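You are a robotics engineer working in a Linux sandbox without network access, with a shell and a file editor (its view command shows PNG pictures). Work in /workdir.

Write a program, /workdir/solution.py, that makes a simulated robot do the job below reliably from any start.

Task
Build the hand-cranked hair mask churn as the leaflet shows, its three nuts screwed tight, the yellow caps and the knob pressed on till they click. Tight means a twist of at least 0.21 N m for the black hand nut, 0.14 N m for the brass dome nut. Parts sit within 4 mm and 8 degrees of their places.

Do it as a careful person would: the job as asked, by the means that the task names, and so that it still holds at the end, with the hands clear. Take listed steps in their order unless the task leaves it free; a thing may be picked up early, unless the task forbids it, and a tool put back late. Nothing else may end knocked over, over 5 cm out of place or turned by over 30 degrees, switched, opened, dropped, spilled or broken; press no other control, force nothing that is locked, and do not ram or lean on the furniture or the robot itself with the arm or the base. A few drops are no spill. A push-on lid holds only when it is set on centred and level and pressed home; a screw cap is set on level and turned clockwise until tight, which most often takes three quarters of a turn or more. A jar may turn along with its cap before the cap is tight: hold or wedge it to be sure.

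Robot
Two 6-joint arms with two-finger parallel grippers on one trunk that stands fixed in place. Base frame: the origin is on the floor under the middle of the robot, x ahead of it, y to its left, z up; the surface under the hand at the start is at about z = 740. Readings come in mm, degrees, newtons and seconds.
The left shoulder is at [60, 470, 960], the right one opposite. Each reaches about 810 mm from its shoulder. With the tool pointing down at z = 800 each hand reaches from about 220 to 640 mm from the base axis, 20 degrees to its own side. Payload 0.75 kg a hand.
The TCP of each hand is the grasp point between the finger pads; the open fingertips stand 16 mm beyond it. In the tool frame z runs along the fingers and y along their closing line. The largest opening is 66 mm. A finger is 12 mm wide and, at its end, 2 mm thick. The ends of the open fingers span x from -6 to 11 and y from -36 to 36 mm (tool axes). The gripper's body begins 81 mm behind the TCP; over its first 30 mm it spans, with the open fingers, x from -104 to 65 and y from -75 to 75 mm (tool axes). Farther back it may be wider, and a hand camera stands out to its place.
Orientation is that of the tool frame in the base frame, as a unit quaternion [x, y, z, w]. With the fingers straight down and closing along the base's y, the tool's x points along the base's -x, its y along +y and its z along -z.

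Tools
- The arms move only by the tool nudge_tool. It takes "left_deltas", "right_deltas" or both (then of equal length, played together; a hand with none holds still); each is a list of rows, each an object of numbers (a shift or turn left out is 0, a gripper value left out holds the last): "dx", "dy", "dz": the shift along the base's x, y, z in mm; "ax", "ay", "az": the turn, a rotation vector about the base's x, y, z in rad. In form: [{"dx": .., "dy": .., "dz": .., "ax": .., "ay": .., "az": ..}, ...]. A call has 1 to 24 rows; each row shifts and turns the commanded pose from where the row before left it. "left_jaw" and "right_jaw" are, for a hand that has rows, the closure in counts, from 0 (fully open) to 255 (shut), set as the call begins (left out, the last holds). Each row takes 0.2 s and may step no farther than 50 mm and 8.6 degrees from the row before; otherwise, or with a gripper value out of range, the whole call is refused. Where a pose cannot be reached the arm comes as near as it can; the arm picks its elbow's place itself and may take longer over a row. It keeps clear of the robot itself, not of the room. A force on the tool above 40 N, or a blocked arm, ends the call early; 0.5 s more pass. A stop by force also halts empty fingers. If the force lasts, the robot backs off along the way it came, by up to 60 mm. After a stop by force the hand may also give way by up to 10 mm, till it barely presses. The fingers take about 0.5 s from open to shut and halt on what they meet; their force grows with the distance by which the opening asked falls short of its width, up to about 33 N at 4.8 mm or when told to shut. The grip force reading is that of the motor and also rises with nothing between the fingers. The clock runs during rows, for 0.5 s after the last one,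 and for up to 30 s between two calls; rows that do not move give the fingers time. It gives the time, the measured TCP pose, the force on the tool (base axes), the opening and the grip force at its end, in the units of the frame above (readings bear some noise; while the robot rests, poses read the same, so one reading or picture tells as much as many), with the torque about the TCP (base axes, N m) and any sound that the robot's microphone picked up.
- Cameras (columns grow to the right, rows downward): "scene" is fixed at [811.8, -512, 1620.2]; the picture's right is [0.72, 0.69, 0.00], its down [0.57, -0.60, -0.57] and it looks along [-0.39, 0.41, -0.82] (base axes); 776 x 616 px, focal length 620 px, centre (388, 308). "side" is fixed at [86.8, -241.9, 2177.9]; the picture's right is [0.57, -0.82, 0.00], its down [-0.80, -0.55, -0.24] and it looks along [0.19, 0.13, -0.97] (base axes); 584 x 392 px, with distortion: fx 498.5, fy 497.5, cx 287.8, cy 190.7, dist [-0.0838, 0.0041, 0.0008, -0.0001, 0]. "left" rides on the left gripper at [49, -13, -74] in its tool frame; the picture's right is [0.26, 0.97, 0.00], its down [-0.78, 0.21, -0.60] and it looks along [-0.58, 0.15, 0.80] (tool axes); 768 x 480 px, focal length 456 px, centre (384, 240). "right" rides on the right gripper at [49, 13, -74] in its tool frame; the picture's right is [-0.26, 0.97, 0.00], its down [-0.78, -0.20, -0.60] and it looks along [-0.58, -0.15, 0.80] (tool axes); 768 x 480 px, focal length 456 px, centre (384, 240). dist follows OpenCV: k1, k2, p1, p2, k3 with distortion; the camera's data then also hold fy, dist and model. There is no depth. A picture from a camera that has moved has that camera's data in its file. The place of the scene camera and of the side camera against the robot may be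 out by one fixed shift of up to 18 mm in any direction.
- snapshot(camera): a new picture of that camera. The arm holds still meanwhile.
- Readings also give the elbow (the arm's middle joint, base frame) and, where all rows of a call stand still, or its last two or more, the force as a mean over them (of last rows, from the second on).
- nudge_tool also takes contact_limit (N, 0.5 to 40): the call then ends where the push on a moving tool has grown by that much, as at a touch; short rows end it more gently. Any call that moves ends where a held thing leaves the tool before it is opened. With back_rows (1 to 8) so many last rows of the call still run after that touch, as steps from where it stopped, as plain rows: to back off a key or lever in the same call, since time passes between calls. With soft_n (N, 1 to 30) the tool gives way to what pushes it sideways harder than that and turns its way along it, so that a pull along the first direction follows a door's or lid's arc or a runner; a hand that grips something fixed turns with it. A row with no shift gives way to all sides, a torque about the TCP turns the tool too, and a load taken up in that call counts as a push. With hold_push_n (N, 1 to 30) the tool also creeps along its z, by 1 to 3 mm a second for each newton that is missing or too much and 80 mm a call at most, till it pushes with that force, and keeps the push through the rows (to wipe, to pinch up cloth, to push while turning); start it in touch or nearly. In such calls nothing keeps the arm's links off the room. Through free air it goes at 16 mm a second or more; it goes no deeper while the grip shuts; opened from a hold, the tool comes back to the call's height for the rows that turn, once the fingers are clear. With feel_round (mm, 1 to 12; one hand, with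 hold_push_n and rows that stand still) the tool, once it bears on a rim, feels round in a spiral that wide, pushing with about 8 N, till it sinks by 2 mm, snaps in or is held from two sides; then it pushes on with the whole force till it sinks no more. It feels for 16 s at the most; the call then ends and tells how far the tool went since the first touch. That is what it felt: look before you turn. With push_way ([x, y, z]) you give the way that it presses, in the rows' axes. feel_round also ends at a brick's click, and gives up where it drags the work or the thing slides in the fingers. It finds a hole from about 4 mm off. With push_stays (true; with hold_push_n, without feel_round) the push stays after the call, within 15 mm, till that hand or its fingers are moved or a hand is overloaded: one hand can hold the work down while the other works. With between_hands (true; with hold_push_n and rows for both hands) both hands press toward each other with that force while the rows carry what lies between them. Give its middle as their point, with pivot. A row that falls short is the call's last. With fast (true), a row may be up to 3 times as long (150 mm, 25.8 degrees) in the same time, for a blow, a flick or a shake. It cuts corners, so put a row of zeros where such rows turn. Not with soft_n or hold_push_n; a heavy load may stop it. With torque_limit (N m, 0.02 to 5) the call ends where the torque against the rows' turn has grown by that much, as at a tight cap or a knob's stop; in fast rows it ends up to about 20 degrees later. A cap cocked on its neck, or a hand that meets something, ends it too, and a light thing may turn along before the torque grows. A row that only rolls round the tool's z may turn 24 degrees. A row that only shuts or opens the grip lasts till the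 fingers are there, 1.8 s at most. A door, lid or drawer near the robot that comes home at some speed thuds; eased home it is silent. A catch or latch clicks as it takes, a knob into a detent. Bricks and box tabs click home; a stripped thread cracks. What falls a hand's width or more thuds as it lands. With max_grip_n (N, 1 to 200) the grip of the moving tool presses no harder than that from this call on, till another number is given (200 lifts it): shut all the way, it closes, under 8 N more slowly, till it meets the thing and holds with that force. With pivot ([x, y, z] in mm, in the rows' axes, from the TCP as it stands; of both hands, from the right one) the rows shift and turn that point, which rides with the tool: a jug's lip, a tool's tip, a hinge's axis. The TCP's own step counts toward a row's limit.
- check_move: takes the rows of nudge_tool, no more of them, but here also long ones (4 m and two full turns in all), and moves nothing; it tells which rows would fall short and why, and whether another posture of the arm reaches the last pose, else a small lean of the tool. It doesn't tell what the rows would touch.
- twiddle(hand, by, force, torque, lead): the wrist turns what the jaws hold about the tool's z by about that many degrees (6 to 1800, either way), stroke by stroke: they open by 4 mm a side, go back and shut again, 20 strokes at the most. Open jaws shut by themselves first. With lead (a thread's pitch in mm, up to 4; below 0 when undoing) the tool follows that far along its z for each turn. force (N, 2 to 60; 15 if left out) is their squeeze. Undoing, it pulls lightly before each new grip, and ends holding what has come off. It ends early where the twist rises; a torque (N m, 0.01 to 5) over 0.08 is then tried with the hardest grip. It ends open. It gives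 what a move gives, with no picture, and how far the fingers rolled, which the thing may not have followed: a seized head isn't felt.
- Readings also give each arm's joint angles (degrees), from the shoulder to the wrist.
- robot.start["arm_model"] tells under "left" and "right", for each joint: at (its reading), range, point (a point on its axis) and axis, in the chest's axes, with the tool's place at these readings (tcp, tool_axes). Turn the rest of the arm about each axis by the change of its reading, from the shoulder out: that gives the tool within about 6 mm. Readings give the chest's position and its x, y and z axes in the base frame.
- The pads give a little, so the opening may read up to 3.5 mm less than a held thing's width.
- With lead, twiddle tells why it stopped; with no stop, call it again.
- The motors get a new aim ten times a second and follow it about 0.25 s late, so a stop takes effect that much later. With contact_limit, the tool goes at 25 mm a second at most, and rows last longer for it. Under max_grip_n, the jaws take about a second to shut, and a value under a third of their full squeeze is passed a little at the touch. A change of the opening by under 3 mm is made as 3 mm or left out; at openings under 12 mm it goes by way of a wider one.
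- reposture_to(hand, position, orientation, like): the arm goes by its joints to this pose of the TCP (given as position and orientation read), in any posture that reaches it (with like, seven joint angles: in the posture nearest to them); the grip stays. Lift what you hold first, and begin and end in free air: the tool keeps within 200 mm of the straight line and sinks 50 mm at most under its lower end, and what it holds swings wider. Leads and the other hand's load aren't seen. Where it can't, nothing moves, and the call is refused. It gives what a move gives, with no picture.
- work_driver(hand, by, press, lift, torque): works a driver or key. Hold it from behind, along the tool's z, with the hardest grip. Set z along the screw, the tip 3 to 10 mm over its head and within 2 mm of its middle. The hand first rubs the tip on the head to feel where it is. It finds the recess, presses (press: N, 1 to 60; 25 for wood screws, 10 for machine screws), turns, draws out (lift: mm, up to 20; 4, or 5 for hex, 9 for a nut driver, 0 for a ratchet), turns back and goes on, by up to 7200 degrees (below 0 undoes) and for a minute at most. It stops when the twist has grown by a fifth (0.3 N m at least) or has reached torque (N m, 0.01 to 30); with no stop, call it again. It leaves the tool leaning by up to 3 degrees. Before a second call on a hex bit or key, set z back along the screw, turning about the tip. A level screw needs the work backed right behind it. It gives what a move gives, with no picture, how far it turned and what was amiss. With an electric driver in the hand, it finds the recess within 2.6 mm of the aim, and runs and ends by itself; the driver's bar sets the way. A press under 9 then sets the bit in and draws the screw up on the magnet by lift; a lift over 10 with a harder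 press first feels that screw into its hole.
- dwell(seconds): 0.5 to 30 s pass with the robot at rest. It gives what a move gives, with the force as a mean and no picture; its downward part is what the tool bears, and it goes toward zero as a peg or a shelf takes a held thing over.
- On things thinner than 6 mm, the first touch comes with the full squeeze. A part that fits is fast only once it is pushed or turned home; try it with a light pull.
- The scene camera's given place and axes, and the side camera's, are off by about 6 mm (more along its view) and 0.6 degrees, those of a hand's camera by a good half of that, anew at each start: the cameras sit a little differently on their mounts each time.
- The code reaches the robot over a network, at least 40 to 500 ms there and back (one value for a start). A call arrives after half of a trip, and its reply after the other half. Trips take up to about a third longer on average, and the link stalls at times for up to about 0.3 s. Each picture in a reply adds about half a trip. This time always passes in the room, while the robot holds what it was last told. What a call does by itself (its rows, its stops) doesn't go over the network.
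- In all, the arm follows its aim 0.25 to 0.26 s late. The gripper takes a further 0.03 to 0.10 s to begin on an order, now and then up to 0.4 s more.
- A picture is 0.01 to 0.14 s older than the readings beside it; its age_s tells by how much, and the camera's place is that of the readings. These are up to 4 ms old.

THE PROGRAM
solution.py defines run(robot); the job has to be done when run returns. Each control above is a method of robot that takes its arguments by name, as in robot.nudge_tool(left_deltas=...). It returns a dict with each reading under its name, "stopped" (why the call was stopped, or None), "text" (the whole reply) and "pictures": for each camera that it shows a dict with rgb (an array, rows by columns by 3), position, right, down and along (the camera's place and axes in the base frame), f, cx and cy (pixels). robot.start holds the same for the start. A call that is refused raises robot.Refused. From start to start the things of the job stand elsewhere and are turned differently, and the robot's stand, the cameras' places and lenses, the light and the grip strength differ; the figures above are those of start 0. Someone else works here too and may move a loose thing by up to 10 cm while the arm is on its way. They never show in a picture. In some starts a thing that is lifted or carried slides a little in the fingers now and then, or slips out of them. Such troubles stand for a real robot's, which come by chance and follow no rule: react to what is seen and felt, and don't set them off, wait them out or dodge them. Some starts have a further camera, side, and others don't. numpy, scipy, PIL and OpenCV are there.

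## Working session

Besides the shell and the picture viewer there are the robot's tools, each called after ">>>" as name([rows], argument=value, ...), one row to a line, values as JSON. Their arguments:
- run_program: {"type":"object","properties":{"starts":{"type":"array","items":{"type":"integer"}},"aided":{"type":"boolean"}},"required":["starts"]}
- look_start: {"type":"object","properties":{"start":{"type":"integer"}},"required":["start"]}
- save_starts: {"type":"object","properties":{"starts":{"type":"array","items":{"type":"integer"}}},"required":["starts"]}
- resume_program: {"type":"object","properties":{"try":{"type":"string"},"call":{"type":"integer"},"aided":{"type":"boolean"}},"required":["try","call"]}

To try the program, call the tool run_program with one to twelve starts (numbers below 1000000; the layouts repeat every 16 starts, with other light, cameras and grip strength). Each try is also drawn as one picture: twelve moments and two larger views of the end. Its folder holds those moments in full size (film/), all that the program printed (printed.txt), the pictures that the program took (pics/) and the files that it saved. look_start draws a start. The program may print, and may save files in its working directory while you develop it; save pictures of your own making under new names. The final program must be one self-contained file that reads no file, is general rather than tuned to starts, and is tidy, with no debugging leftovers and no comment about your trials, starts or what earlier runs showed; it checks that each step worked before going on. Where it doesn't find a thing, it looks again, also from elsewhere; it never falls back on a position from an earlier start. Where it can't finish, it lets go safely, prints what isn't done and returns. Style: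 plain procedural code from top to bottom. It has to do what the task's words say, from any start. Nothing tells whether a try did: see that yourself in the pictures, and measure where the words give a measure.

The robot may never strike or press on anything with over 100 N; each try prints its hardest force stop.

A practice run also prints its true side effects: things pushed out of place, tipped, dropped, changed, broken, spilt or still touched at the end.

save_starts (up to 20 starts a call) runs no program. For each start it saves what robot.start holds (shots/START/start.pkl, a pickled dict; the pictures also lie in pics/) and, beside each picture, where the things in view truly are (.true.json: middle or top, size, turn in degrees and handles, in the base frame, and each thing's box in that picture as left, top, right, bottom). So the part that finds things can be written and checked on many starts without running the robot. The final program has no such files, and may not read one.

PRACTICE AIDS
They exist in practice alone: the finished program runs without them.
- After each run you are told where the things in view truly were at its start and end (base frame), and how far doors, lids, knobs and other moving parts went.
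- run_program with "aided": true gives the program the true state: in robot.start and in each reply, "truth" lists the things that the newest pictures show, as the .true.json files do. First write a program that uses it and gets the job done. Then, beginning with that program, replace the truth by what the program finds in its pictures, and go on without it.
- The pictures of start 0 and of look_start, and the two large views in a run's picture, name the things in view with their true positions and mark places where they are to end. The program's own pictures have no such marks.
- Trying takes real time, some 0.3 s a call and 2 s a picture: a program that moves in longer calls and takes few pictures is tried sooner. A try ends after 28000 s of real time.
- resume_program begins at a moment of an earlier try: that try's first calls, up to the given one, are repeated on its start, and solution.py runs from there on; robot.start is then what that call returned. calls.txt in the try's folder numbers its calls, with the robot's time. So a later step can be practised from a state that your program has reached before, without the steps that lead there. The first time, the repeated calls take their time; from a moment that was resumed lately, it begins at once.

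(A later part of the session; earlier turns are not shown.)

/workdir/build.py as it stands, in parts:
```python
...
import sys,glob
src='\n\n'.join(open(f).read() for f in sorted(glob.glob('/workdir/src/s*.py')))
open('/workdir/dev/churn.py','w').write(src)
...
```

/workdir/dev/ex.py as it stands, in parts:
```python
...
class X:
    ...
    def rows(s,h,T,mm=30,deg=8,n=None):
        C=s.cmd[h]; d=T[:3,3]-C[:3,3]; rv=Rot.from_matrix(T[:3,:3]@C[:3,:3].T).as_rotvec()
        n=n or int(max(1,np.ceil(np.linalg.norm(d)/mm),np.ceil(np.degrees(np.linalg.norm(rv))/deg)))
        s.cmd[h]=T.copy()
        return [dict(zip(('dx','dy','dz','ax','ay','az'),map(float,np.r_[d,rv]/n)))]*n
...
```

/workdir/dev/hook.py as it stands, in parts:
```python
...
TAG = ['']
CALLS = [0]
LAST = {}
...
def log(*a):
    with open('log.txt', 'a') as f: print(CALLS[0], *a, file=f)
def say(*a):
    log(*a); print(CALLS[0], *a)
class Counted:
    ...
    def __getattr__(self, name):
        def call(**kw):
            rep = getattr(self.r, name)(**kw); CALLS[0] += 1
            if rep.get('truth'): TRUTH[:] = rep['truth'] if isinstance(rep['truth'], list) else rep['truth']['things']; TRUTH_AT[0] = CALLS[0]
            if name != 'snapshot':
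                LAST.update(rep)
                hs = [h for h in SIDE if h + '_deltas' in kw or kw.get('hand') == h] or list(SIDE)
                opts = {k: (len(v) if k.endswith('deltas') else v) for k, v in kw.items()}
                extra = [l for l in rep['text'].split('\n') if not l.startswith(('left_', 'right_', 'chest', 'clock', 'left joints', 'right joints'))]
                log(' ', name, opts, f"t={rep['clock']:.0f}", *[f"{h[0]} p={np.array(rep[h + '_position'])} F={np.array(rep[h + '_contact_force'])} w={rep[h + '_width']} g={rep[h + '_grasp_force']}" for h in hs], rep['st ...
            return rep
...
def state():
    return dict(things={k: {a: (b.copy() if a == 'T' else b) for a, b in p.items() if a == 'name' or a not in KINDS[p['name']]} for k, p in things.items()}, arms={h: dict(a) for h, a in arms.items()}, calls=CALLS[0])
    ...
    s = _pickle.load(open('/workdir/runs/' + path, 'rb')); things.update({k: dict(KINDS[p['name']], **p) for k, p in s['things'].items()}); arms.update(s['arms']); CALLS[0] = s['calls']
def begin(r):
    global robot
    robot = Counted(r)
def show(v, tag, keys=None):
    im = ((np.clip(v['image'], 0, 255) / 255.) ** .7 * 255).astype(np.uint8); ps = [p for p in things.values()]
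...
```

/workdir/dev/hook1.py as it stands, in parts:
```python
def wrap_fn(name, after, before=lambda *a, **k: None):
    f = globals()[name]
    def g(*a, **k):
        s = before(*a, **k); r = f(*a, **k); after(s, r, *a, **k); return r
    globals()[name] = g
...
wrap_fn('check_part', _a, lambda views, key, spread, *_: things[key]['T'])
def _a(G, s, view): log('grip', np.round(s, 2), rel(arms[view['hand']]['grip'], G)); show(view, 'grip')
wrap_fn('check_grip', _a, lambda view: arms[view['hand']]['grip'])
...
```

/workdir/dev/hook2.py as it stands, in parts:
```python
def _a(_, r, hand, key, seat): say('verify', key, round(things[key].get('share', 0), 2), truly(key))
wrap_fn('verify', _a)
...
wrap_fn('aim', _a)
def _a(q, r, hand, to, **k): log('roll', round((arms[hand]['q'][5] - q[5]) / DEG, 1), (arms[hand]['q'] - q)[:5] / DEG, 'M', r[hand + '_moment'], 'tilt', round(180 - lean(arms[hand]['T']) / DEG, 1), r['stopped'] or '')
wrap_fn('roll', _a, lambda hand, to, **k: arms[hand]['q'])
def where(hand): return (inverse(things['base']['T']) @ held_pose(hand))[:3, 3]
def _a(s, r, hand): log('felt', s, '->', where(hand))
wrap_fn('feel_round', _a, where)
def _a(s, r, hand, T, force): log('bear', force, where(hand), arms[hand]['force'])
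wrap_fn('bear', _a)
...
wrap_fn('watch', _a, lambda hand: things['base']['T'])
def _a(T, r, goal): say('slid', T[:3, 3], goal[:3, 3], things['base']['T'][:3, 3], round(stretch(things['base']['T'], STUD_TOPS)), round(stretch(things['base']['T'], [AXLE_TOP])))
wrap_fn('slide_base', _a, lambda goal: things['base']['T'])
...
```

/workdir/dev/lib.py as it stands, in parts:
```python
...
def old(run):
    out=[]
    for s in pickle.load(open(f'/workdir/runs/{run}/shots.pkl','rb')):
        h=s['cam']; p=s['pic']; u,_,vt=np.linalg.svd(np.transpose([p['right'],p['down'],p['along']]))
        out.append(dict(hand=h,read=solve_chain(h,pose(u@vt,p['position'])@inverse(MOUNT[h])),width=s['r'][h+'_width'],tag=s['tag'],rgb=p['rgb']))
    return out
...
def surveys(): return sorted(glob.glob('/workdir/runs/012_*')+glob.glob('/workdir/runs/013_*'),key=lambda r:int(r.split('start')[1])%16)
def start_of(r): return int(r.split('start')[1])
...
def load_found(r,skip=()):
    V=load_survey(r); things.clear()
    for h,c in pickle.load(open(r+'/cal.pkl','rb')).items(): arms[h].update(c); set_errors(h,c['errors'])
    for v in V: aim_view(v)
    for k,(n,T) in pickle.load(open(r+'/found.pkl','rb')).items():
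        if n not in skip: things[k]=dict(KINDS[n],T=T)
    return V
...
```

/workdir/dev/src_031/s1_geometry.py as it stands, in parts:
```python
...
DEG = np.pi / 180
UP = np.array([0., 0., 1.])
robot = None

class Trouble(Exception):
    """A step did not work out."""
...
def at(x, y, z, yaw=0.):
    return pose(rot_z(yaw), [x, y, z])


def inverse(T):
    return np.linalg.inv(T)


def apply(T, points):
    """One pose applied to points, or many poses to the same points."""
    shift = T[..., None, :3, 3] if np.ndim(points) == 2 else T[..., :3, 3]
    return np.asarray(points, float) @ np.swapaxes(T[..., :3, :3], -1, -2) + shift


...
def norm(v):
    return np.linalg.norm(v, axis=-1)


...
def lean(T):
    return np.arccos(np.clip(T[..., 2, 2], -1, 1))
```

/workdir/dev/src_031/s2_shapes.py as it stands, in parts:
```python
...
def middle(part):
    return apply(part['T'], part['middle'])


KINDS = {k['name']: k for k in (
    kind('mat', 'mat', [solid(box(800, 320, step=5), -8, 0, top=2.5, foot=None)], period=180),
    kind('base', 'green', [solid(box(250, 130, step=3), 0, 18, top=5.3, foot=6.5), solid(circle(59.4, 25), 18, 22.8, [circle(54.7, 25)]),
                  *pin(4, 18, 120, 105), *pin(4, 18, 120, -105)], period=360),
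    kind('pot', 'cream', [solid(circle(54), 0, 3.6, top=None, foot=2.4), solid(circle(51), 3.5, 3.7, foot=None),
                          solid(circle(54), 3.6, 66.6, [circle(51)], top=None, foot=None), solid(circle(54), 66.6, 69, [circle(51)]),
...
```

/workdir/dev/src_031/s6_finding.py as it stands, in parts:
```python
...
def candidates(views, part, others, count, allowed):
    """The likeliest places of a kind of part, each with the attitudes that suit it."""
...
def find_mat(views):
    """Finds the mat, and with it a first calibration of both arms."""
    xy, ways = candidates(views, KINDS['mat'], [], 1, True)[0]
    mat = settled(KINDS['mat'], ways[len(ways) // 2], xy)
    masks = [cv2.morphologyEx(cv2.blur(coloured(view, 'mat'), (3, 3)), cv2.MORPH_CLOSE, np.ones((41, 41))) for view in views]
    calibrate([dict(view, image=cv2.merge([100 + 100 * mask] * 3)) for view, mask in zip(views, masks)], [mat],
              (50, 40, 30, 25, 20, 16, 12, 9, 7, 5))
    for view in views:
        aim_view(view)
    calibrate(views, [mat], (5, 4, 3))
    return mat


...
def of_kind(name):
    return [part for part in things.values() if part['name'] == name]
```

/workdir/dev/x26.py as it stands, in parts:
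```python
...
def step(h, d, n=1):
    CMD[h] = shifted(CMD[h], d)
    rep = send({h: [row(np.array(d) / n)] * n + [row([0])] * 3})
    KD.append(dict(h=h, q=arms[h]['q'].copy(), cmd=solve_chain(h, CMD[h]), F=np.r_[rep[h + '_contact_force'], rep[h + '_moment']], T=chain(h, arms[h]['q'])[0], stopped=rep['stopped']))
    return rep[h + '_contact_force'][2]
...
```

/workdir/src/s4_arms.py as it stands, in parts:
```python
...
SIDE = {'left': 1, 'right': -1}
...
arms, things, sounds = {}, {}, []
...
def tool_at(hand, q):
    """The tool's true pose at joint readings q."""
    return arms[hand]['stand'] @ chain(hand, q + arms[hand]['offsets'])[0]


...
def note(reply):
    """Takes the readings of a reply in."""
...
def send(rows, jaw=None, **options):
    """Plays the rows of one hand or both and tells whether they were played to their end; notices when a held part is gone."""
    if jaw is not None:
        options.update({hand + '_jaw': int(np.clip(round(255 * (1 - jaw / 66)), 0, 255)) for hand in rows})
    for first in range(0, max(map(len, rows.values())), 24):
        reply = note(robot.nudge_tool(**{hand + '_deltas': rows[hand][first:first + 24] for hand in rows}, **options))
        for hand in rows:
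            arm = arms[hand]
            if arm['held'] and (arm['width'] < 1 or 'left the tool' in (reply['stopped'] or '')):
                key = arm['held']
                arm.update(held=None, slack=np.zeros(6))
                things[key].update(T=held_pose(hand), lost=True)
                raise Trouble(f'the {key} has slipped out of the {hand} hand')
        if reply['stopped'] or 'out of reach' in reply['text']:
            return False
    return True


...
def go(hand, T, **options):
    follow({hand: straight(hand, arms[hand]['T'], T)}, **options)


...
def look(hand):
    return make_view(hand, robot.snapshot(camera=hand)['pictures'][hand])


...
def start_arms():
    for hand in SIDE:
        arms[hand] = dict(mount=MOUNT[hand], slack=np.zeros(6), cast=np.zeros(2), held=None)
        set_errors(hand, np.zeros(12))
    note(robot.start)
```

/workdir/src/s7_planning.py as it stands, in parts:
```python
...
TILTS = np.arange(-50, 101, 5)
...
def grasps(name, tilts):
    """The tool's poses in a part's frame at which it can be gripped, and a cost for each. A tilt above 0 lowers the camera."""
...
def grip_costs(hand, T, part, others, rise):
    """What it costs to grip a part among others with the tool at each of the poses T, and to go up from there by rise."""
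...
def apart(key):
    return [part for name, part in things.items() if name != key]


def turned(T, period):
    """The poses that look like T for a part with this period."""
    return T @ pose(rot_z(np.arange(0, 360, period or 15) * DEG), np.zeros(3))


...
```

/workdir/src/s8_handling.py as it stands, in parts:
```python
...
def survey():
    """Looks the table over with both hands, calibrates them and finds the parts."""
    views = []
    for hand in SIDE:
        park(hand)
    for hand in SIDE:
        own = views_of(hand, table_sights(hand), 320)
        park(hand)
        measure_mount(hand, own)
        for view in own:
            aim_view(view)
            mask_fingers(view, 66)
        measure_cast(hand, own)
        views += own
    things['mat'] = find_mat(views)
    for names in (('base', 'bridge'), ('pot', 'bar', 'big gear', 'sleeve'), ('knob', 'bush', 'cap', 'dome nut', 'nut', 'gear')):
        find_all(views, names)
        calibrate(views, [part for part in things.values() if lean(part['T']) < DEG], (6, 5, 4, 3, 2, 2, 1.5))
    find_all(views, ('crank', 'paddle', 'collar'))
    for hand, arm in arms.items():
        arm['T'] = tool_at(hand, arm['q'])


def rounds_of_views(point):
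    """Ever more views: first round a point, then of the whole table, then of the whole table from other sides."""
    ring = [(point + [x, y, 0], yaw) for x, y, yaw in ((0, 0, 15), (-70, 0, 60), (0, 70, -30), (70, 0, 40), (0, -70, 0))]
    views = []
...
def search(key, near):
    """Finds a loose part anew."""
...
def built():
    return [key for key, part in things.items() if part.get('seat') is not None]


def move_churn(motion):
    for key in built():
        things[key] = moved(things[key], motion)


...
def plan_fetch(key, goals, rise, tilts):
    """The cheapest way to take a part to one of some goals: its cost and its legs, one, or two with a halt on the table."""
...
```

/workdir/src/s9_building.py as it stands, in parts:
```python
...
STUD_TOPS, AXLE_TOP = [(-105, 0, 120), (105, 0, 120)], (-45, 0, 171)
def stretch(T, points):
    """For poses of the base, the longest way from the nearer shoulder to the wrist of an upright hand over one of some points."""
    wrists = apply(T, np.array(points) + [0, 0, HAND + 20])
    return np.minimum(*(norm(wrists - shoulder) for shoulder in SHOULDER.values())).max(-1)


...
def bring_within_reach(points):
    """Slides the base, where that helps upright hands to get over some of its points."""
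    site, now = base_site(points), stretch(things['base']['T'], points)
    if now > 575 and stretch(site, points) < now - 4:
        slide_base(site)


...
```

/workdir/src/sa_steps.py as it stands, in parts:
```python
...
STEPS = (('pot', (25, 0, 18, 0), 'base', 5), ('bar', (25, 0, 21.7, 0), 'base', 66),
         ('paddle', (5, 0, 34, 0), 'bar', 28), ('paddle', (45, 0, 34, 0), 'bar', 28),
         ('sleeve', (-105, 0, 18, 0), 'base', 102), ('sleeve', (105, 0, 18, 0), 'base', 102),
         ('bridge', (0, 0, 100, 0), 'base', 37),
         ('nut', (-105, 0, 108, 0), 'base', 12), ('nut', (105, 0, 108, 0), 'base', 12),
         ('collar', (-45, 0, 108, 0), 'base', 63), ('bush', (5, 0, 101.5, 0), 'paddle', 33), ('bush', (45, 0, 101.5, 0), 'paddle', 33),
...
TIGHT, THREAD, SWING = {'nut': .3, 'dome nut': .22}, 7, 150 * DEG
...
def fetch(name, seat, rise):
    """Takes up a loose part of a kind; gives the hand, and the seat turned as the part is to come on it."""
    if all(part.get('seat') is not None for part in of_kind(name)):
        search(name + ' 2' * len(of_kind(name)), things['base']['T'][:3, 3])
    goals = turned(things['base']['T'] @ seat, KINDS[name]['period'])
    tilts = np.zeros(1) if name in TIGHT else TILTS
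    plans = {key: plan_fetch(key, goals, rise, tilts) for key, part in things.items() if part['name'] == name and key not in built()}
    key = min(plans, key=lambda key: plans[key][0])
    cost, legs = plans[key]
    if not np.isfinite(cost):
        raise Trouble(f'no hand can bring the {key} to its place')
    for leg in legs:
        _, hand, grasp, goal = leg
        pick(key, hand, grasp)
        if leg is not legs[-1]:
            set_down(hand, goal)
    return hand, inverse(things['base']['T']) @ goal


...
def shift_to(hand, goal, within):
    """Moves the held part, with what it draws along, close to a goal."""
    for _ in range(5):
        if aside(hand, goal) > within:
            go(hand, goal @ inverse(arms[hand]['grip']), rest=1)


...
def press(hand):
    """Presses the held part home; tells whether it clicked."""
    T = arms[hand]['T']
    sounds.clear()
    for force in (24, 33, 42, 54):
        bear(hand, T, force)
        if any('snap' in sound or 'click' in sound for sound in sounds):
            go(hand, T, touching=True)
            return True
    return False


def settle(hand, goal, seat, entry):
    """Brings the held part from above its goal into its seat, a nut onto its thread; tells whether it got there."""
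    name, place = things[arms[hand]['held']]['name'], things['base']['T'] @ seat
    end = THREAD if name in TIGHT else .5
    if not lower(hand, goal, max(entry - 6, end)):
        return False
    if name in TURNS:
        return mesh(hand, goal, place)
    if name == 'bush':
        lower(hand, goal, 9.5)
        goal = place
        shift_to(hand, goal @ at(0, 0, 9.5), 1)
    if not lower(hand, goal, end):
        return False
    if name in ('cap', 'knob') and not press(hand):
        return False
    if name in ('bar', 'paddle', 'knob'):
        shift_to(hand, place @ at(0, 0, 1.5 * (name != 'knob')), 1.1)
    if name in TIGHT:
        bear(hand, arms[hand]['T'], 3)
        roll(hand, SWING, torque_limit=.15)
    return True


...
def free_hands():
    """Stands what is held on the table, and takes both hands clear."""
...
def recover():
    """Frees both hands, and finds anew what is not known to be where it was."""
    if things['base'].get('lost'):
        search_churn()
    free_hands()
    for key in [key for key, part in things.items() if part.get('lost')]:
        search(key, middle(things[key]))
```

```bash
cd /workdir; cat > dev/ed.py <<'EOF'
def sub(path, old, new, count=1):
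    path='/workdir/src/'+path if not path.startswith('/') else path
    s=open(path).read()
    assert old in s, (path, old[:70])
    open(path,'w').write(s.replace(old,new,count))
def cut(path, start, end, new):
    path='/workdir/src/'+path if not path.startswith('/') else path
    s=open(path).read()
    i=s.index(start); j=s.index(end,i) if end else len(s)
    open(path,'w').write(s[:i]+new+s[j:])
S1,S2,S3,S4,S5,S6,S7,S8,S9,SA,SB='s1_geometry.py s2_shapes.py s3_pictures.py s4_arms.py s5_survey.py s6_finding.py s7_planning.py s8_handling.py s9_building.py sa_steps.py sb_main.py'.split()
EOF
cd dev; python3 - <<'EOF'
from ed import *
sub(S1,"robot = None","link = None")
sub(S4,"""        reply = note(robot.nudge_tool(**{hand + '_deltas': rows[hand][first:first + 24] for hand in rows}, **options))
""","""        try:
            reply = note(link.nudge_tool(**{hand + '_deltas': rows[hand][first:first + 24] for hand in rows}, **options))
        except link.Refused:
            return False
""")
sub(S4,"robot.snapshot","link.snapshot"); sub(S4,"note(robot.start)","note(link.start)")
sub(SA,"""            go(hand, T, touching=True)
            return True""","""            return True""")
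sub(SA,"shift_to(hand, place @ at(0, 0, 1.5 * (name != 'knob')), 1.1)","shift_to(hand, place @ at(0, 0, -1.5 if name == 'knob' else 1.5), 1.1)")
sub(SA,"""    if all(part.get('seat') is not None for part in of_kind(name)):
        search(name + ' 2' * len(of_kind(name)), things['base']['T'][:3, 3])
""","")
sub(S8,"""    for hand, arm in arms.items():
        arm['T'] = tool_at(hand, arm['q'])
""","""    for hand, arm in arms.items():
        arm['T'] = tool_at(hand, arm['q'])
    for key in [name + ' 2' * k for name, part in KINDS.items() for k in range(part['count'])]:
        if key not in things:
            search(key, things['mat']['T'][:3, 3])
    things['base']['seat'] = np.eye(4)
""")
sub(S6,"""    xy, ways = candidates(views, KINDS['mat'], [], 1, True)[0]
""","""    places = candidates(views, KINDS['mat'], [], 1, True)
    if not places:
        raise Trouble('the mat is nowhere to be seen')
    xy, ways = places[0]
""")
open('/workdir/src/'+SB,'w').write('''def persist(action, *arguments):
    """Tries an action again, after putting things right, when it does not work out."""
    for attempt in range(6):
        try:
            if attempt:
                recover()
            return action(*arguments)
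        except Trouble as trouble:
            print(f'Trouble: {trouble}.')
            reason = trouble
    raise reason


def run(robot):
    global link
    link = robot
    start_arms()
    left = list(STEPS)
    try:
        persist(survey)
        while left:
            persist(install, *left[0])
            del left[0]
    except Trouble as trouble:
        print(f'Giving up, since {trouble}. Not built on: {", ".join(step[0] for step in left)}.')
    for _ in range(3):
        try:
            free_hands()
            break
        except Trouble as trouble:
            print(f'Trouble: {trouble}.')
    if not left:
        print('The churn is built.')
''')
sub(SA,"    if things['base'].get('lost'):","    if things.get('base', {}).get('lost'):")
sub('/workdir/dev/hook.py',"""def begin(r):
    global robot
    robot = Counted(r)
""","""def begin(r):
    global link
    link = Counted(r)
""")
sub('/workdir/dev/hook.py',"extra = [l for l in rep['text'].split('\\n') if not l.startswith(('left_', 'right_', 'chest', 'clock', 'left joints', 'right joints'))]","extra = [l for l in rep['text'].split('\\n') if not l.startswith(('left_', 'right_', 'chest', 'clock', 'left joints', 'right joints', 'stops so far', 'stopped in'))]")
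cut('/workdir/dev/hook2.py',"def _a(s, r, hand): log('felt'","def _a(s, r, hand, T, force)","")
sub('/workdir/dev/hook2.py',"""'M', r[hand + '_moment'], 'tilt', round(180 - lean(arms[hand]['T']) / DEG, 1), r['stopped'] or '')""","""'M', LAST[hand + '_moment'], 'tilt', round(180 - lean(arms[hand]['T']) / DEG, 1), r)""")
sub('/workdir/dev/hook2.py',"say('verify'","log('verify'")
sub('/workdir/dev/hook2.py',"say('slid'","log('slid'")
sub('/workdir/dev/hook1.py',"log('grip', np.round(s, 2),","log('grip', s, LAST.get('fit'),")
open('/workdir/dev/x20.py','w').write('''_run, _print = run, print
def print(*a, **k):
    if 'file' in k: return _print(*a, **k)
    if not isinstance(a[0], int): log('PRINT', *a); a = (CALLS[0], *a)
    _print(*a)
def _a(_, r): log({k: round(float(p.get('score', 0)), 2) for k, p in things.items()}); TAG[0] = ''; _pickle.dump(state(), open('state_survey.pkl', 'wb'))
wrap_fn('survey', _a, lambda: TAG.__setitem__(0, 'survey'))
def _a(_, r, *s): log('DONE', STEPS.index(s), s[0], f"t={LAST.get('clock', 0):.0f}", _time.strftime('%H:%M')); _pickle.dump(state(), open(f'state_{STEPS.index(s)}.pkl', 'wb'))
wrap_fn('install', _a)
def run(r):
    _run(Counted(r))
''')
EOF
cd ..; dev/b.sh dev/x20.py; cat dev/t_plan.py | head -40; sed -n 1,60p dev/lib.py | cut -c1-220
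```

```text
ok <function run at 0x7f9ec06de520>
from lib import *
import time
PL=[('pot',25,16,15),('bar',25,19,75),('paddle',5,30,70),('paddle 2',45,30,70),('sleeve',-105,16,110),('sleeve 2',105,16,110),('bridge',0,98,45),('nut',-105,106,30),('nut 2',105,106,30),('collar',-45,106,75),('bush',5,99.5,45),('bush 2',45,99.5,45),
 ('gear',5,114,35),('gear 2',45,114,35),('cap',5,126,25),('cap 2',45,126,25),('big gear',-45,114,70),('crank',-45,148,35),('dome nut',-45,158,25),('knob',-45,158,30)]
for i in sys.argv[1:]:
    r=surveys()[int(i)]; load_found(r); m=things['mat']['T']; flip=heading(things['base']['T'])<0
    B=things['base']['T']=at(m[0,3]+2,25 if flip else -25,748,(-90 if flip else 90)*DEG); s=''; t0=time.time()
    for key,u,z,rise in PL:
        p=things[key]; goal=B@at(u,45*(key=='knob'),z,90*DEG*(key in('crank','gear')))
        tilts=[0] if 'nut' in key else np.arange(-35,101,5)
        b=plan_grip(key,p['T'],turned(goal,p['period']),rise,tilts=np.array(tilts))
        if np.isfinite(b[0]):
            G=b[2]; s+=f" {key}:{b[1][0].upper()}{np.degrees(np.arctan2(-G[2,0],-G[2,2])):.0f}({b[0]:.1f})"; p['T']=b[3]
        else: s+=f' {key}:---'; p['T']=goal
    print(start_of(r),round(time.time()-t0),s,flush=True)
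import sys,pickle,json,glob; sys.path.insert(0,'/workdir/dev')
import churn as C
from churn import *
from PIL import Image
np.set_printoptions(linewidth=200,suppress=True,precision=2)
def reset():
    for h in SIDE: arms[h]=dict(mount=MOUNT[h],slack=np.zeros(6),held=None,width=66); set_errors(h,np.zeros(12))
reset()
def looks(run):
    """records of a run made with hook.py, each with its picture"""
    d=glob.glob(f'/workdir/runs/{run}*')[0] if not run.startswith('/') else run
    L=pickle.load(open(d+'/looks.pkl','rb')); fs=sorted((f for f in glob.glob(d+'/pics/*.png') if f.endswith(('left.png','right.png')) and not f.split('/')[-1].startswith('000_')),key=lambda f:int(f.split('/')[-1].split(
    for l,f in zip(L,fs[len(fs)-len(L):]): l['file']=f
    return L
def old(run):
    out=[]
    for s in pickle.load(open(f'/workdir/runs/{run}/shots.pkl','rb')):
        h=s['cam']; p=s['pic']; u,_,vt=np.linalg.svd(np.transpose([p['right'],p['down'],p['along']]))
        out.append(dict(hand=h,read=solve_chain(h,pose(u@vt,p['position'])@inverse(MOUNT[h])),width=s['r'][h+'_width'],tag=s['tag'],rgb=p['rgb']))
    return out
def view_of(l,logged=False):
    h=l['hand']; a=arms[h]
    if logged: set_errors(h,l['errors']); a['mount']=l['mount']
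    a['width']=l['width']; a['q']=l['read']; a['T']=tool_at(h,a['q'])
    rgb=l['rgb'] if 'rgb' in l else np.array(Image.open(l['file']).convert('RGB'))
    v=make_view(h,dict(rgb=rgb,f=455.9,cx=384,cy=240)); v['rgb']=rgb; v['tag']=l['tag']; return v
def draw(v,items,gain=.7,scale=1,crop=None,dot=True):
    im=((v['rgb']/255.)**gain*255).astype(np.uint8); im=cv2.resize(im,None,fx=scale,fy=scale,interpolation=cv2.INTER_CUBIC); pts=[]
    for part in items:
        uv=outline(v,part,items)['uv']; pts.append(uv)
        for u in uv: cv2.circle(im,tuple(np.round(((u+.5)*scale-.5)*8).astype(int)),4,(255,0,255),-1,cv2.LINE_AA,3)
    if crop:
        uv=pts[0] if len(pts[0]) else np.array([[384,240.]]); c=((uv.min(0)+uv.max(0))/2*scale).astype(int); im=np.pad(im,((crop,crop),(crop,crop),(0,0)))[c[1]+crop//2:c[1]+crop//2+crop,c[0]+crop//2:c[0]+crop//2+crop]
    return np.ascontiguousarray(im)
def grid(ims,cols,out='/tmp/a.png'):
    ims=list(ims); ims+=[ims[0]*0]*(-len(ims)%cols); Image.fromarray(np.vstack([np.hstack(ims[i:i+cols]) for i in range(0,len(ims),cols)])).save(out)
def truth(start): return json.load(open(f'/workdir/shots/{start%16}/pics/000_scene.true.json'))['things']
def dims_step(build,par,obs,free,reach=1.5,prior=.7,eps=.1,par0=None,spread=(3,3,3,.05,.05,.05)):
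    """one Gauss-Newton step on dimensions; obs: list of [view, T, others]; each view's pose is free"""
    keys=list(free); sh=kind('x','',build(par)); alt=[kind('x','',build({**par,k:par[k]+eps})) for k in keys]; H=np.eye(len(keys))/prior**2; g=np.zeros(len(keys)); qs=[]
    if par0: g-=np.array([par[k]-par0[k] for k in keys])/prior**2
    for o in obs:
        v,T=o[0],o[1]; others=o[2] if len(o)>2 else ()
        m,q,n,_=fit([v],[dict(sh,T=T)],T[:3,3],spread,others,reaches=(reach,reach)); o[1]=T=m@T; qs.append(q)
        L=outline(v,dict(sh,T=T),others)
        if len(L['uv'])<20: continue
        d,s=seek(v,L,reach); A=sensitivity(v,L,T[:3,3]); B=[]
        for a in alt:
            M=outline(v,dict(a,T=T),others); D=norm(L['points'][:,None]-M['points'][None])+5*(L['solid'][:,None]!=M['solid'][None])+2*(1-L['n']@M['n'].T); j=D.argmin(1); ok=D[np.arange(len(j)),j]<1.2
            b=((M['uv'][j]-L['uv'])*unit(L['n']+M['n'][j])).sum(1)/eps; B.append(np.where(ok,b,0))
        B=np.array(B).T; w=s*(1+L['contour'])/(1+(d/(.5*reach))**2)**2/(2*reach**2)
        Haa=A.T@(A*w[:,None])+np.diag(np.array(spread,float)**-2); Hab=A.T@(B*w[:,None]); K=np.linalg.solve(Haa,Hab)
        H+=B.T@(B*w[:,None])-Hab.T@K; g+=B.T@(w*d)-K.T@(A.T@(w*d))
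    x=np.linalg.solve(H,g); sd=np.sqrt(np.diag(np.linalg.inv(H)))
    for k,a in zip(keys,x): par[k]=round(float(par[k]+np.clip(a,-.6,.6)),3)
    return np.array(qs),dict(zip(keys,sd.round(2)))

import os
NAME={'churn base':'base','enamel pot':'pot','pivot bar':'bar','wire paddle':'paddle','black sleeve':'sleeve','brass bush':'bush','small gear':'gear','green bridge':'bridge','steel collar':'collar','big gear':'big gear',
def surveys(): return sorted(glob.glob('/workdir/runs/012_*')+glob.glob('/workdir/runs/013_*'),key=lambda r:int(r.split('start')[1])%16)
```

```bash
cd /workdir/dev; sed -n 60,80p lib.py | cut -c1-260; cat > t_plan2.py <<'EOF'
from lib import *
import time
def fake_slide(goal):
    start=things['base']['T']; costs=[]
    for hand, side in SIDE.items():
        stud = max(apply(start, STUD_TOPS), key=lambda point: side * point[1])
        key = next((key for key in ('nut', 'nut 2') if key in built() and norm(middle(things[key]) - stud) < 20), 'base')
        G, own = grasps(things[key]['name'], np.arange(-10, 46, 5))
        T = things[key]['T'] @ G
        cost = own + np.where(norm(T[:, :2, 3] - stud[:2]) < 30, 0, np.inf) + grip_costs(hand, T, things[key], apart(key), 40)
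        move_churn(goal @ inverse(start))
        cost += grip_costs(hand, things[key]['T'] @ G, things[key], apart(key), 40)
        move_churn(start @ inverse(goal)); costs.append(cost.min())
    move_churn(goal@inverse(start)); OUT.append(f"[{goal[0,3]:.0f},{goal[1,3]:.0f} {stretch(goal,STUD_TOPS):.0f}/{stretch(goal,[AXLE_TOP]):.0f} {max(costs):.0f}]")
C.slide_base=fake_slide
for i in sys.argv[1:]:
    r=surveys()[int(i)]; load_found(r); things['base']['seat']=np.eye(4); OUT=[]; t0=time.time()
    for name,place,host,entry in STEPS:
        if name in ('pot',*TIGHT): bring_within_reach([AXLE_TOP]+STUD_TOPS*(name!='dome nut'))
        seat=at(*place[:3],place[3]*DEG); goals=turned(things['base']['T']@seat,KINDS[name]['period'])
        plans={k:plan_fetch(k,goals,entry+25,np.zeros(1) if name in TIGHT else TILTS) for k,p in things.items() if p['name']==name and k not in built()}
        k=min(plans,key=lambda k:plans[k][0]); cost,legs=plans[k]
        if np.isfinite(cost):
            OUT.append(f"{name[:3]}:"+'>'.join(f"{l[1][0].upper()}{np.degrees(np.arctan2(-l[2][2,0],-l[2][2,2])):.0f}" for l in legs)+f"({cost:.0f})"); g=legs[-1][3]
        else: OUT.append(f"{name}:----"); g=goals[0]
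        things[k].update(T=g,seat=inverse(things['base']['T'])@g)
    print(start_of(r)%16,round(time.time()-t0),' '.join(OUT),flush=True)
EOF
export OMP_NUM_THREADS=1; python3 -c "
from lib import *
print([start_of(r)%16 for r in surveys()])"; (python3 t_plan2.py 0 1 2 3 4 5 6 7 > /tmp/p1.txt 2>&1 &  python3 t_plan2.py 8 9 10 11 12 13 14 15 > /tmp/p2.txt 2>&1; wait); cat /tmp/p1.txt /tmp/p2.txt
```

```text
def surveys(): return sorted(glob.glob('/workdir/runs/012_*')+glob.glob('/workdir/runs/013_*'),key=lambda r:int(r.split('start')[1])%16)
def start_of(r): return int(r.split('start')[1])
def true_parts(start,flat=True):
    out=[]
    for t in truth(start):
        k=KINDS[NAME[t['name']]]
        if t['tilt']>0.5 and flat: continue
        R=rot_z((t['yaw']+180*(k['name'] in('base','bridge')))*DEG); c=np.array(t['centre']); p=c-R@k['middle']; p[2]=t['foot_top_z'][0]; out.append(dict(k,T=pose(R,p),tilt=t['tilt'],centre=c))
    s=[t for t in truth(start) if t['name']=='black sleeve'][0]['centre']
    return [dict(KINDS['mat'],T=at(s[0]+48,s[1]-350,748,np.pi/2),tilt=0)]+out
def load_survey(r,tags=('survey',)):
    reset(); L=[l for l in looks(r) if l['tag'] in tags]; V=[view_of(l) for l in L]
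    for h in SIDE: measure_mount(h,[v for v in V if v['hand']==h and v['tag']=='survey'])
    return [view_of(l) for l in L]
def load_found(r,skip=()):
    V=load_survey(r); things.clear()
    for h,c in pickle.load(open(r+'/cal.pkl','rb')).items(): arms[h].update(c); set_errors(h,c['errors'])
    for v in V: aim_view(v)
    for k,(n,T) in pickle.load(open(r+'/found.pkl','rb')).items():
        if n not in skip: things[k]=dict(KINDS[n],T=T)
    return V
[0, 1, 2, 3, 4, 4, 5, 6, 7, 8, 9, 10, 11, 13, 14, 15]
0 21 [468,-52 598/581 1] pot:L25(1) bar:---- pad:L35(2) pad:L-40(8) sle:L10>R10(3) sle:L15(1) bri:R15(2) [462,-40 586/585 1] nut:R-0(1) nut:---- col:R-30(3) bus:R25(2) bus:L-35(4) gea:R15(1) gea:R20(4) cap:R20(2) cap:R30(3) big:R15(0) cra:R10(1) [462,-73 609/564 0] dom:R-30>R-0(7) kno:R55(7)
1 18 [457,-26 572/591 0] pot:L15(1) bar:L20(3) pad:L25(1) pad:L20(1) sle:L5>R10(3) sle:L10(1) bri:L-40(7) nut:R-0(0) nut:R10>L-0(7) col:R15(1) bus:L30(2) bus:L20(2) gea:R15(1) gea:R-25(6) cap:R20(2) cap:R65(5) big:R15(1) cra:R20(2) [454,-62 595/565 0] dom:R-0(2) kno:R50(4)
2 19 [458,-22 570/595 0] pot:L15(0) bar:L20(2) pad:L25(2) pad:L20(2) sle:L5>R10(3) sle:L5(1) bri:L35(6) [452,-22 566/591 1] nut:R-25>R-0(6) nut:R25>L-0(9) col:R-25(3) bus:L25(2) bus:L20(2) gea:R15(2) gea:R20(4) cap:R20(1) cap:R30(3) big:R10(3) cra:R20(2) [452,-61 593/565 0] dom:R-0(1) kno:R55(4)
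3 24 [514,39 621/623 3] pot:L25(1) bar:L20>L-25(14) pad:L25(1) pad:L35(4) sle:L10(0) sle:L10>R20(4) bridge:---- [508,39 617/618 1] nut:L-0(2) nut:---- col:L35(3) bus:L35(3) bus:L30(4) gea:R35(3) gea:R35(4) cap:R40(2) cap:R30(2) big:R20>L20(4) cra:R45(6) [508,72 639/598 1] dome nut:---- knob:----
4 20 [462,-39 585/586 1] pot:L20(1) bar:L-25(8) pad:L30(2) pad:L20(2) sle:L5>R10(3) sle:L10(1) bri:R30(4) nut:R-0(1) nut:---- col:R10(0) bus:L30(2) bus:L-45(4) gea:R15(2) gea:R-30(6) cap:R20(1) cap:---- big:R15(3) cra:R10(1) [459,-69 604/565 0] dom:R-0(1) knob:----
4 19 [462,-39 584/586 1] pot:L20(1) bar:L-25(8) pad:L30(2) pad:L20(2) sle:L5>R10(3) sle:L10(1) bri:R30(4) nut:R-0(1) nut:---- col:R10(0) bus:L30(2) bus:L-45(4) gea:R15(2) gea:R-30(6) cap:R15(1) cap:---- big:R15(2) cra:R10(1) [459,-69 603/565 0] dom:R-0(2) knob:----
5 25 [461,-24 573/595 0] pot:L20(1) bar:L20(2) pad:L30(2) pad:L20(1) sle:L5>R10(3) sle:L10(1) bri:L35(6) nut:R-0(0) nut:R-20>L-0(9) col:R10(0) bus:L30(3) bus:L-30(4) gea:R15(2) gea:R10>L20(5) cap:R20(1) cap:R30(3) big:R10>R15(5) cra:R40>R20(14) [458,-69 602/564 0] dom:R-0(1) kno:R50(4)
6 17 [463,-28 577/593 0] pot:L20(1) bar:L20(2) pad:L30(2) pad:L50(7) sle:L5>R10(3) sle:L10(1) bri:L35(5) [457,-34 577/585 1] nut:R-0(1) nut:R10>L-0(7) col:R30(3) bus:L30(2) bus:L20(2) gea:R15(2) gea:R20(5) cap:R20(1) cap:R25(2) big:R15(1) cra:R10(2) [457,-67 601/564 0] dom:R35>R-0(12) kno:R50(6)
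7 23 [506,-39 616/616 3] pot:L25(2) bar:---- pad:L35(3) pad:L30(2) sle:L10>R10(3) sle:L20(1) bri:R25(3) nut:R-0(2) nut:---- col:R25(2) bus:R35(3) bus:L30(3) gea:R20(4) gea:R-35(6) cap:R30(2) cap:R35(3) big:R15>R20(5) cra:R20(2) [503,-126 644/564 1] dom:R-0(1) kno:R70(7)
8 20 [462,-46 589/581 1] pot:L25(1) bar:L-25(8) pad:R30(2) pad:L25(2) sle:L5>R10(3) sle:L10(1) bri:R15(2) [459,-40 583/583 1] nut:R-0(1) nut:---- col:R10(1) bus:R25(1) bus:L25(2) gea:R15(1) gea:R-20(5) cap:R20(2) cap:R25(3) big:R10(4) cra:R10(1) [459,-70 604/564 0] dom:R-0(1) kno:R80(7)
9 15 [430,-40 564/564 0] pot:L15(0) bar:L20(3) pad:L25(2) pad:L15(1) sle:L-0>R-0(4) sle:L5(1) bri:R15(2) nut:R-0(1) nut:R-10>L-0(6) col:R40(3) bus:L25(2) bus:L20(2) gea:R10(1) gea:R15(3) cap:R15(2) cap:R25(3) big:R10(2) cra:R10(1) dom:R-0(2) kno:R55(4)
10 18 [465,-39 586/588 0] pot:L20(1) bar:L-25(8) pad:L30(2) pad:L20(2) sle:L5>R10(3) sle:L10(1) bri:L30(5) [459,-39 582/584 1] nut:R-0(1) nut:R-20>L-0(10) col:R-25(3) bus:L30(3) bus:L20(2) gea:R15(1) gea:R20(4) cap:R15(1) cap:R25(3) big:R15(2) cra:R10(1) [459,-69 603/564 0] dom:R-0(2) kno:R55(5)
11 19 [481,-41 599/598 0] pot:L25(1) bar:L-25(7) pad:L30(3) pad:L25(2) sle:L5>R10(3) sle:L15(1) bri:R15(3) [454,-41 580/579 1] nut:R-0(1) nut:R-15>L-0(10) col:R10(1) bus:L30(2) bus:L20(2) gea:R15(1) gea:R20(3) cap:R15(1) cap:R25(2) big:R15(1) cra:R30(3) [454,-65 597/563 0] dom:R-0(2) kno:R55(5)
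13 22 [461,41 585/584 1] pot:L15(0) bar:L20(1) pad:L20(0) pad:L20(2) sle:L5(0) sle:L-0>R15(4) bri:R-40>L10(17) nut:L15>L-0(6) nut:---- col:R40(4) bus:L25(2) bus:R-40(5) gea:R30(3) gea:R25(3) cap:R30(2) cap:R25(2) big:R10>L15(4) cra:R40(5) [458,68 602/564 0] dom:R10>L-0(6) kno:R55(6)
14 18 [465,-41 587/587 0] pot:L20(1) bar:L25(6) pad:L30(2) pad:L25(1) sle:L5>R10(3) sle:L10(1) bri:R30(3) nut:R-0(1) nut:---- col:R15(1) bus:R30(2) bus:L25(2) gea:R15(2) gea:R20(5) cap:R20(2) cap:R30(3) big:R15(3) cra:R10(1) [462,-71 606/565 0] dom:R-0(3) kno:R80(7)
15 16 [459,-26 573/592 0] pot:L15(1) bar:L-15(6) pad:L25(1) pad:L20(2) sle:L5>R10(3) sle:L10(1) bri:L25(5) [450,-26 567/586 1] nut:R-0(0) nut:R-10>L-0(7) col:R10(1) bus:L25(2) bush:---- gea:R15(1) gea:R20(5) cap:R20(1) cap:R25(3) big:R15(0) cra:R20(2) [450,-59 590/564 0] dom:R-0(1) kno:R35(2)
```

```bash
cd /workdir; wc -l src/*.py; ls dev runs | head -150
```

```text
   96 src/s1_geometry.py
  117 src/s2_shapes.py
  195 src/s3_pictures.py
  258 src/s4_arms.py
   46 src/s5_survey.py
  242 src/s6_finding.py
  236 src/s7_planning.py
  270 src/s8_handling.py
   88 src/s9_building.py
  273 src/sa_steps.py
   33 src/sb_main.py
 1854 total
dev:
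__pycache__
b.sh
cal1.py
cal2.py
camu.py
churn.py
d_base.py
d_nut.py
d_nut2.py
d_small.py
dims.py
ed.py
ex.py
fing.py
hook.py
hook1.py
hook2.py
kin.py
l.sh
lib.py
models.py
old_trim.txt
plot.py
r.sh
s.sh
sheet.py
shs.py
src_031
t_cal.py
t_col.py
t_find.py
t_k.py
t_mat.py
t_meas.py
t_plan.py
t_plan2.py
t_reg.py
t_rep.py
t_sag.py
t_servo.py
t_tmp.py
v.py
vis.py
x10.py
x11.py
x12.py
x13.py
x14.py
x15.py
x16.py
x17.py
x20.py
x21.py
x22.py
x23.py
x24.py
x25.py
x26.py
x27.py
xlib.py
xput.py

runs:
002_start0
003_start0
004_start0
005_start0
006_start0
006_start16
007_start16
008_start1
008_start3
009_start1
010_start1
010_start2
011_start4
012_start100
012_start101
012_start102
012_start103
012_start104
012_start105
012_start106
012_start107
012_start96
012_start97
012_start98
012_start99
013_start1108
013_start2109
013_start3118
013_start4127
014_start1
015_start1
016_start1
017_start1
017_start16
018_start1
019_start1
020_start1
020_start2
021_start1
022_start1
023_start1
024_start1
025_start1
025_start2
026_start1
026_start2
027_start2
027_start5
028_start2
028_start5
029_start5
030_start2
030_start5
031_start2
031_start5
032_start5
```

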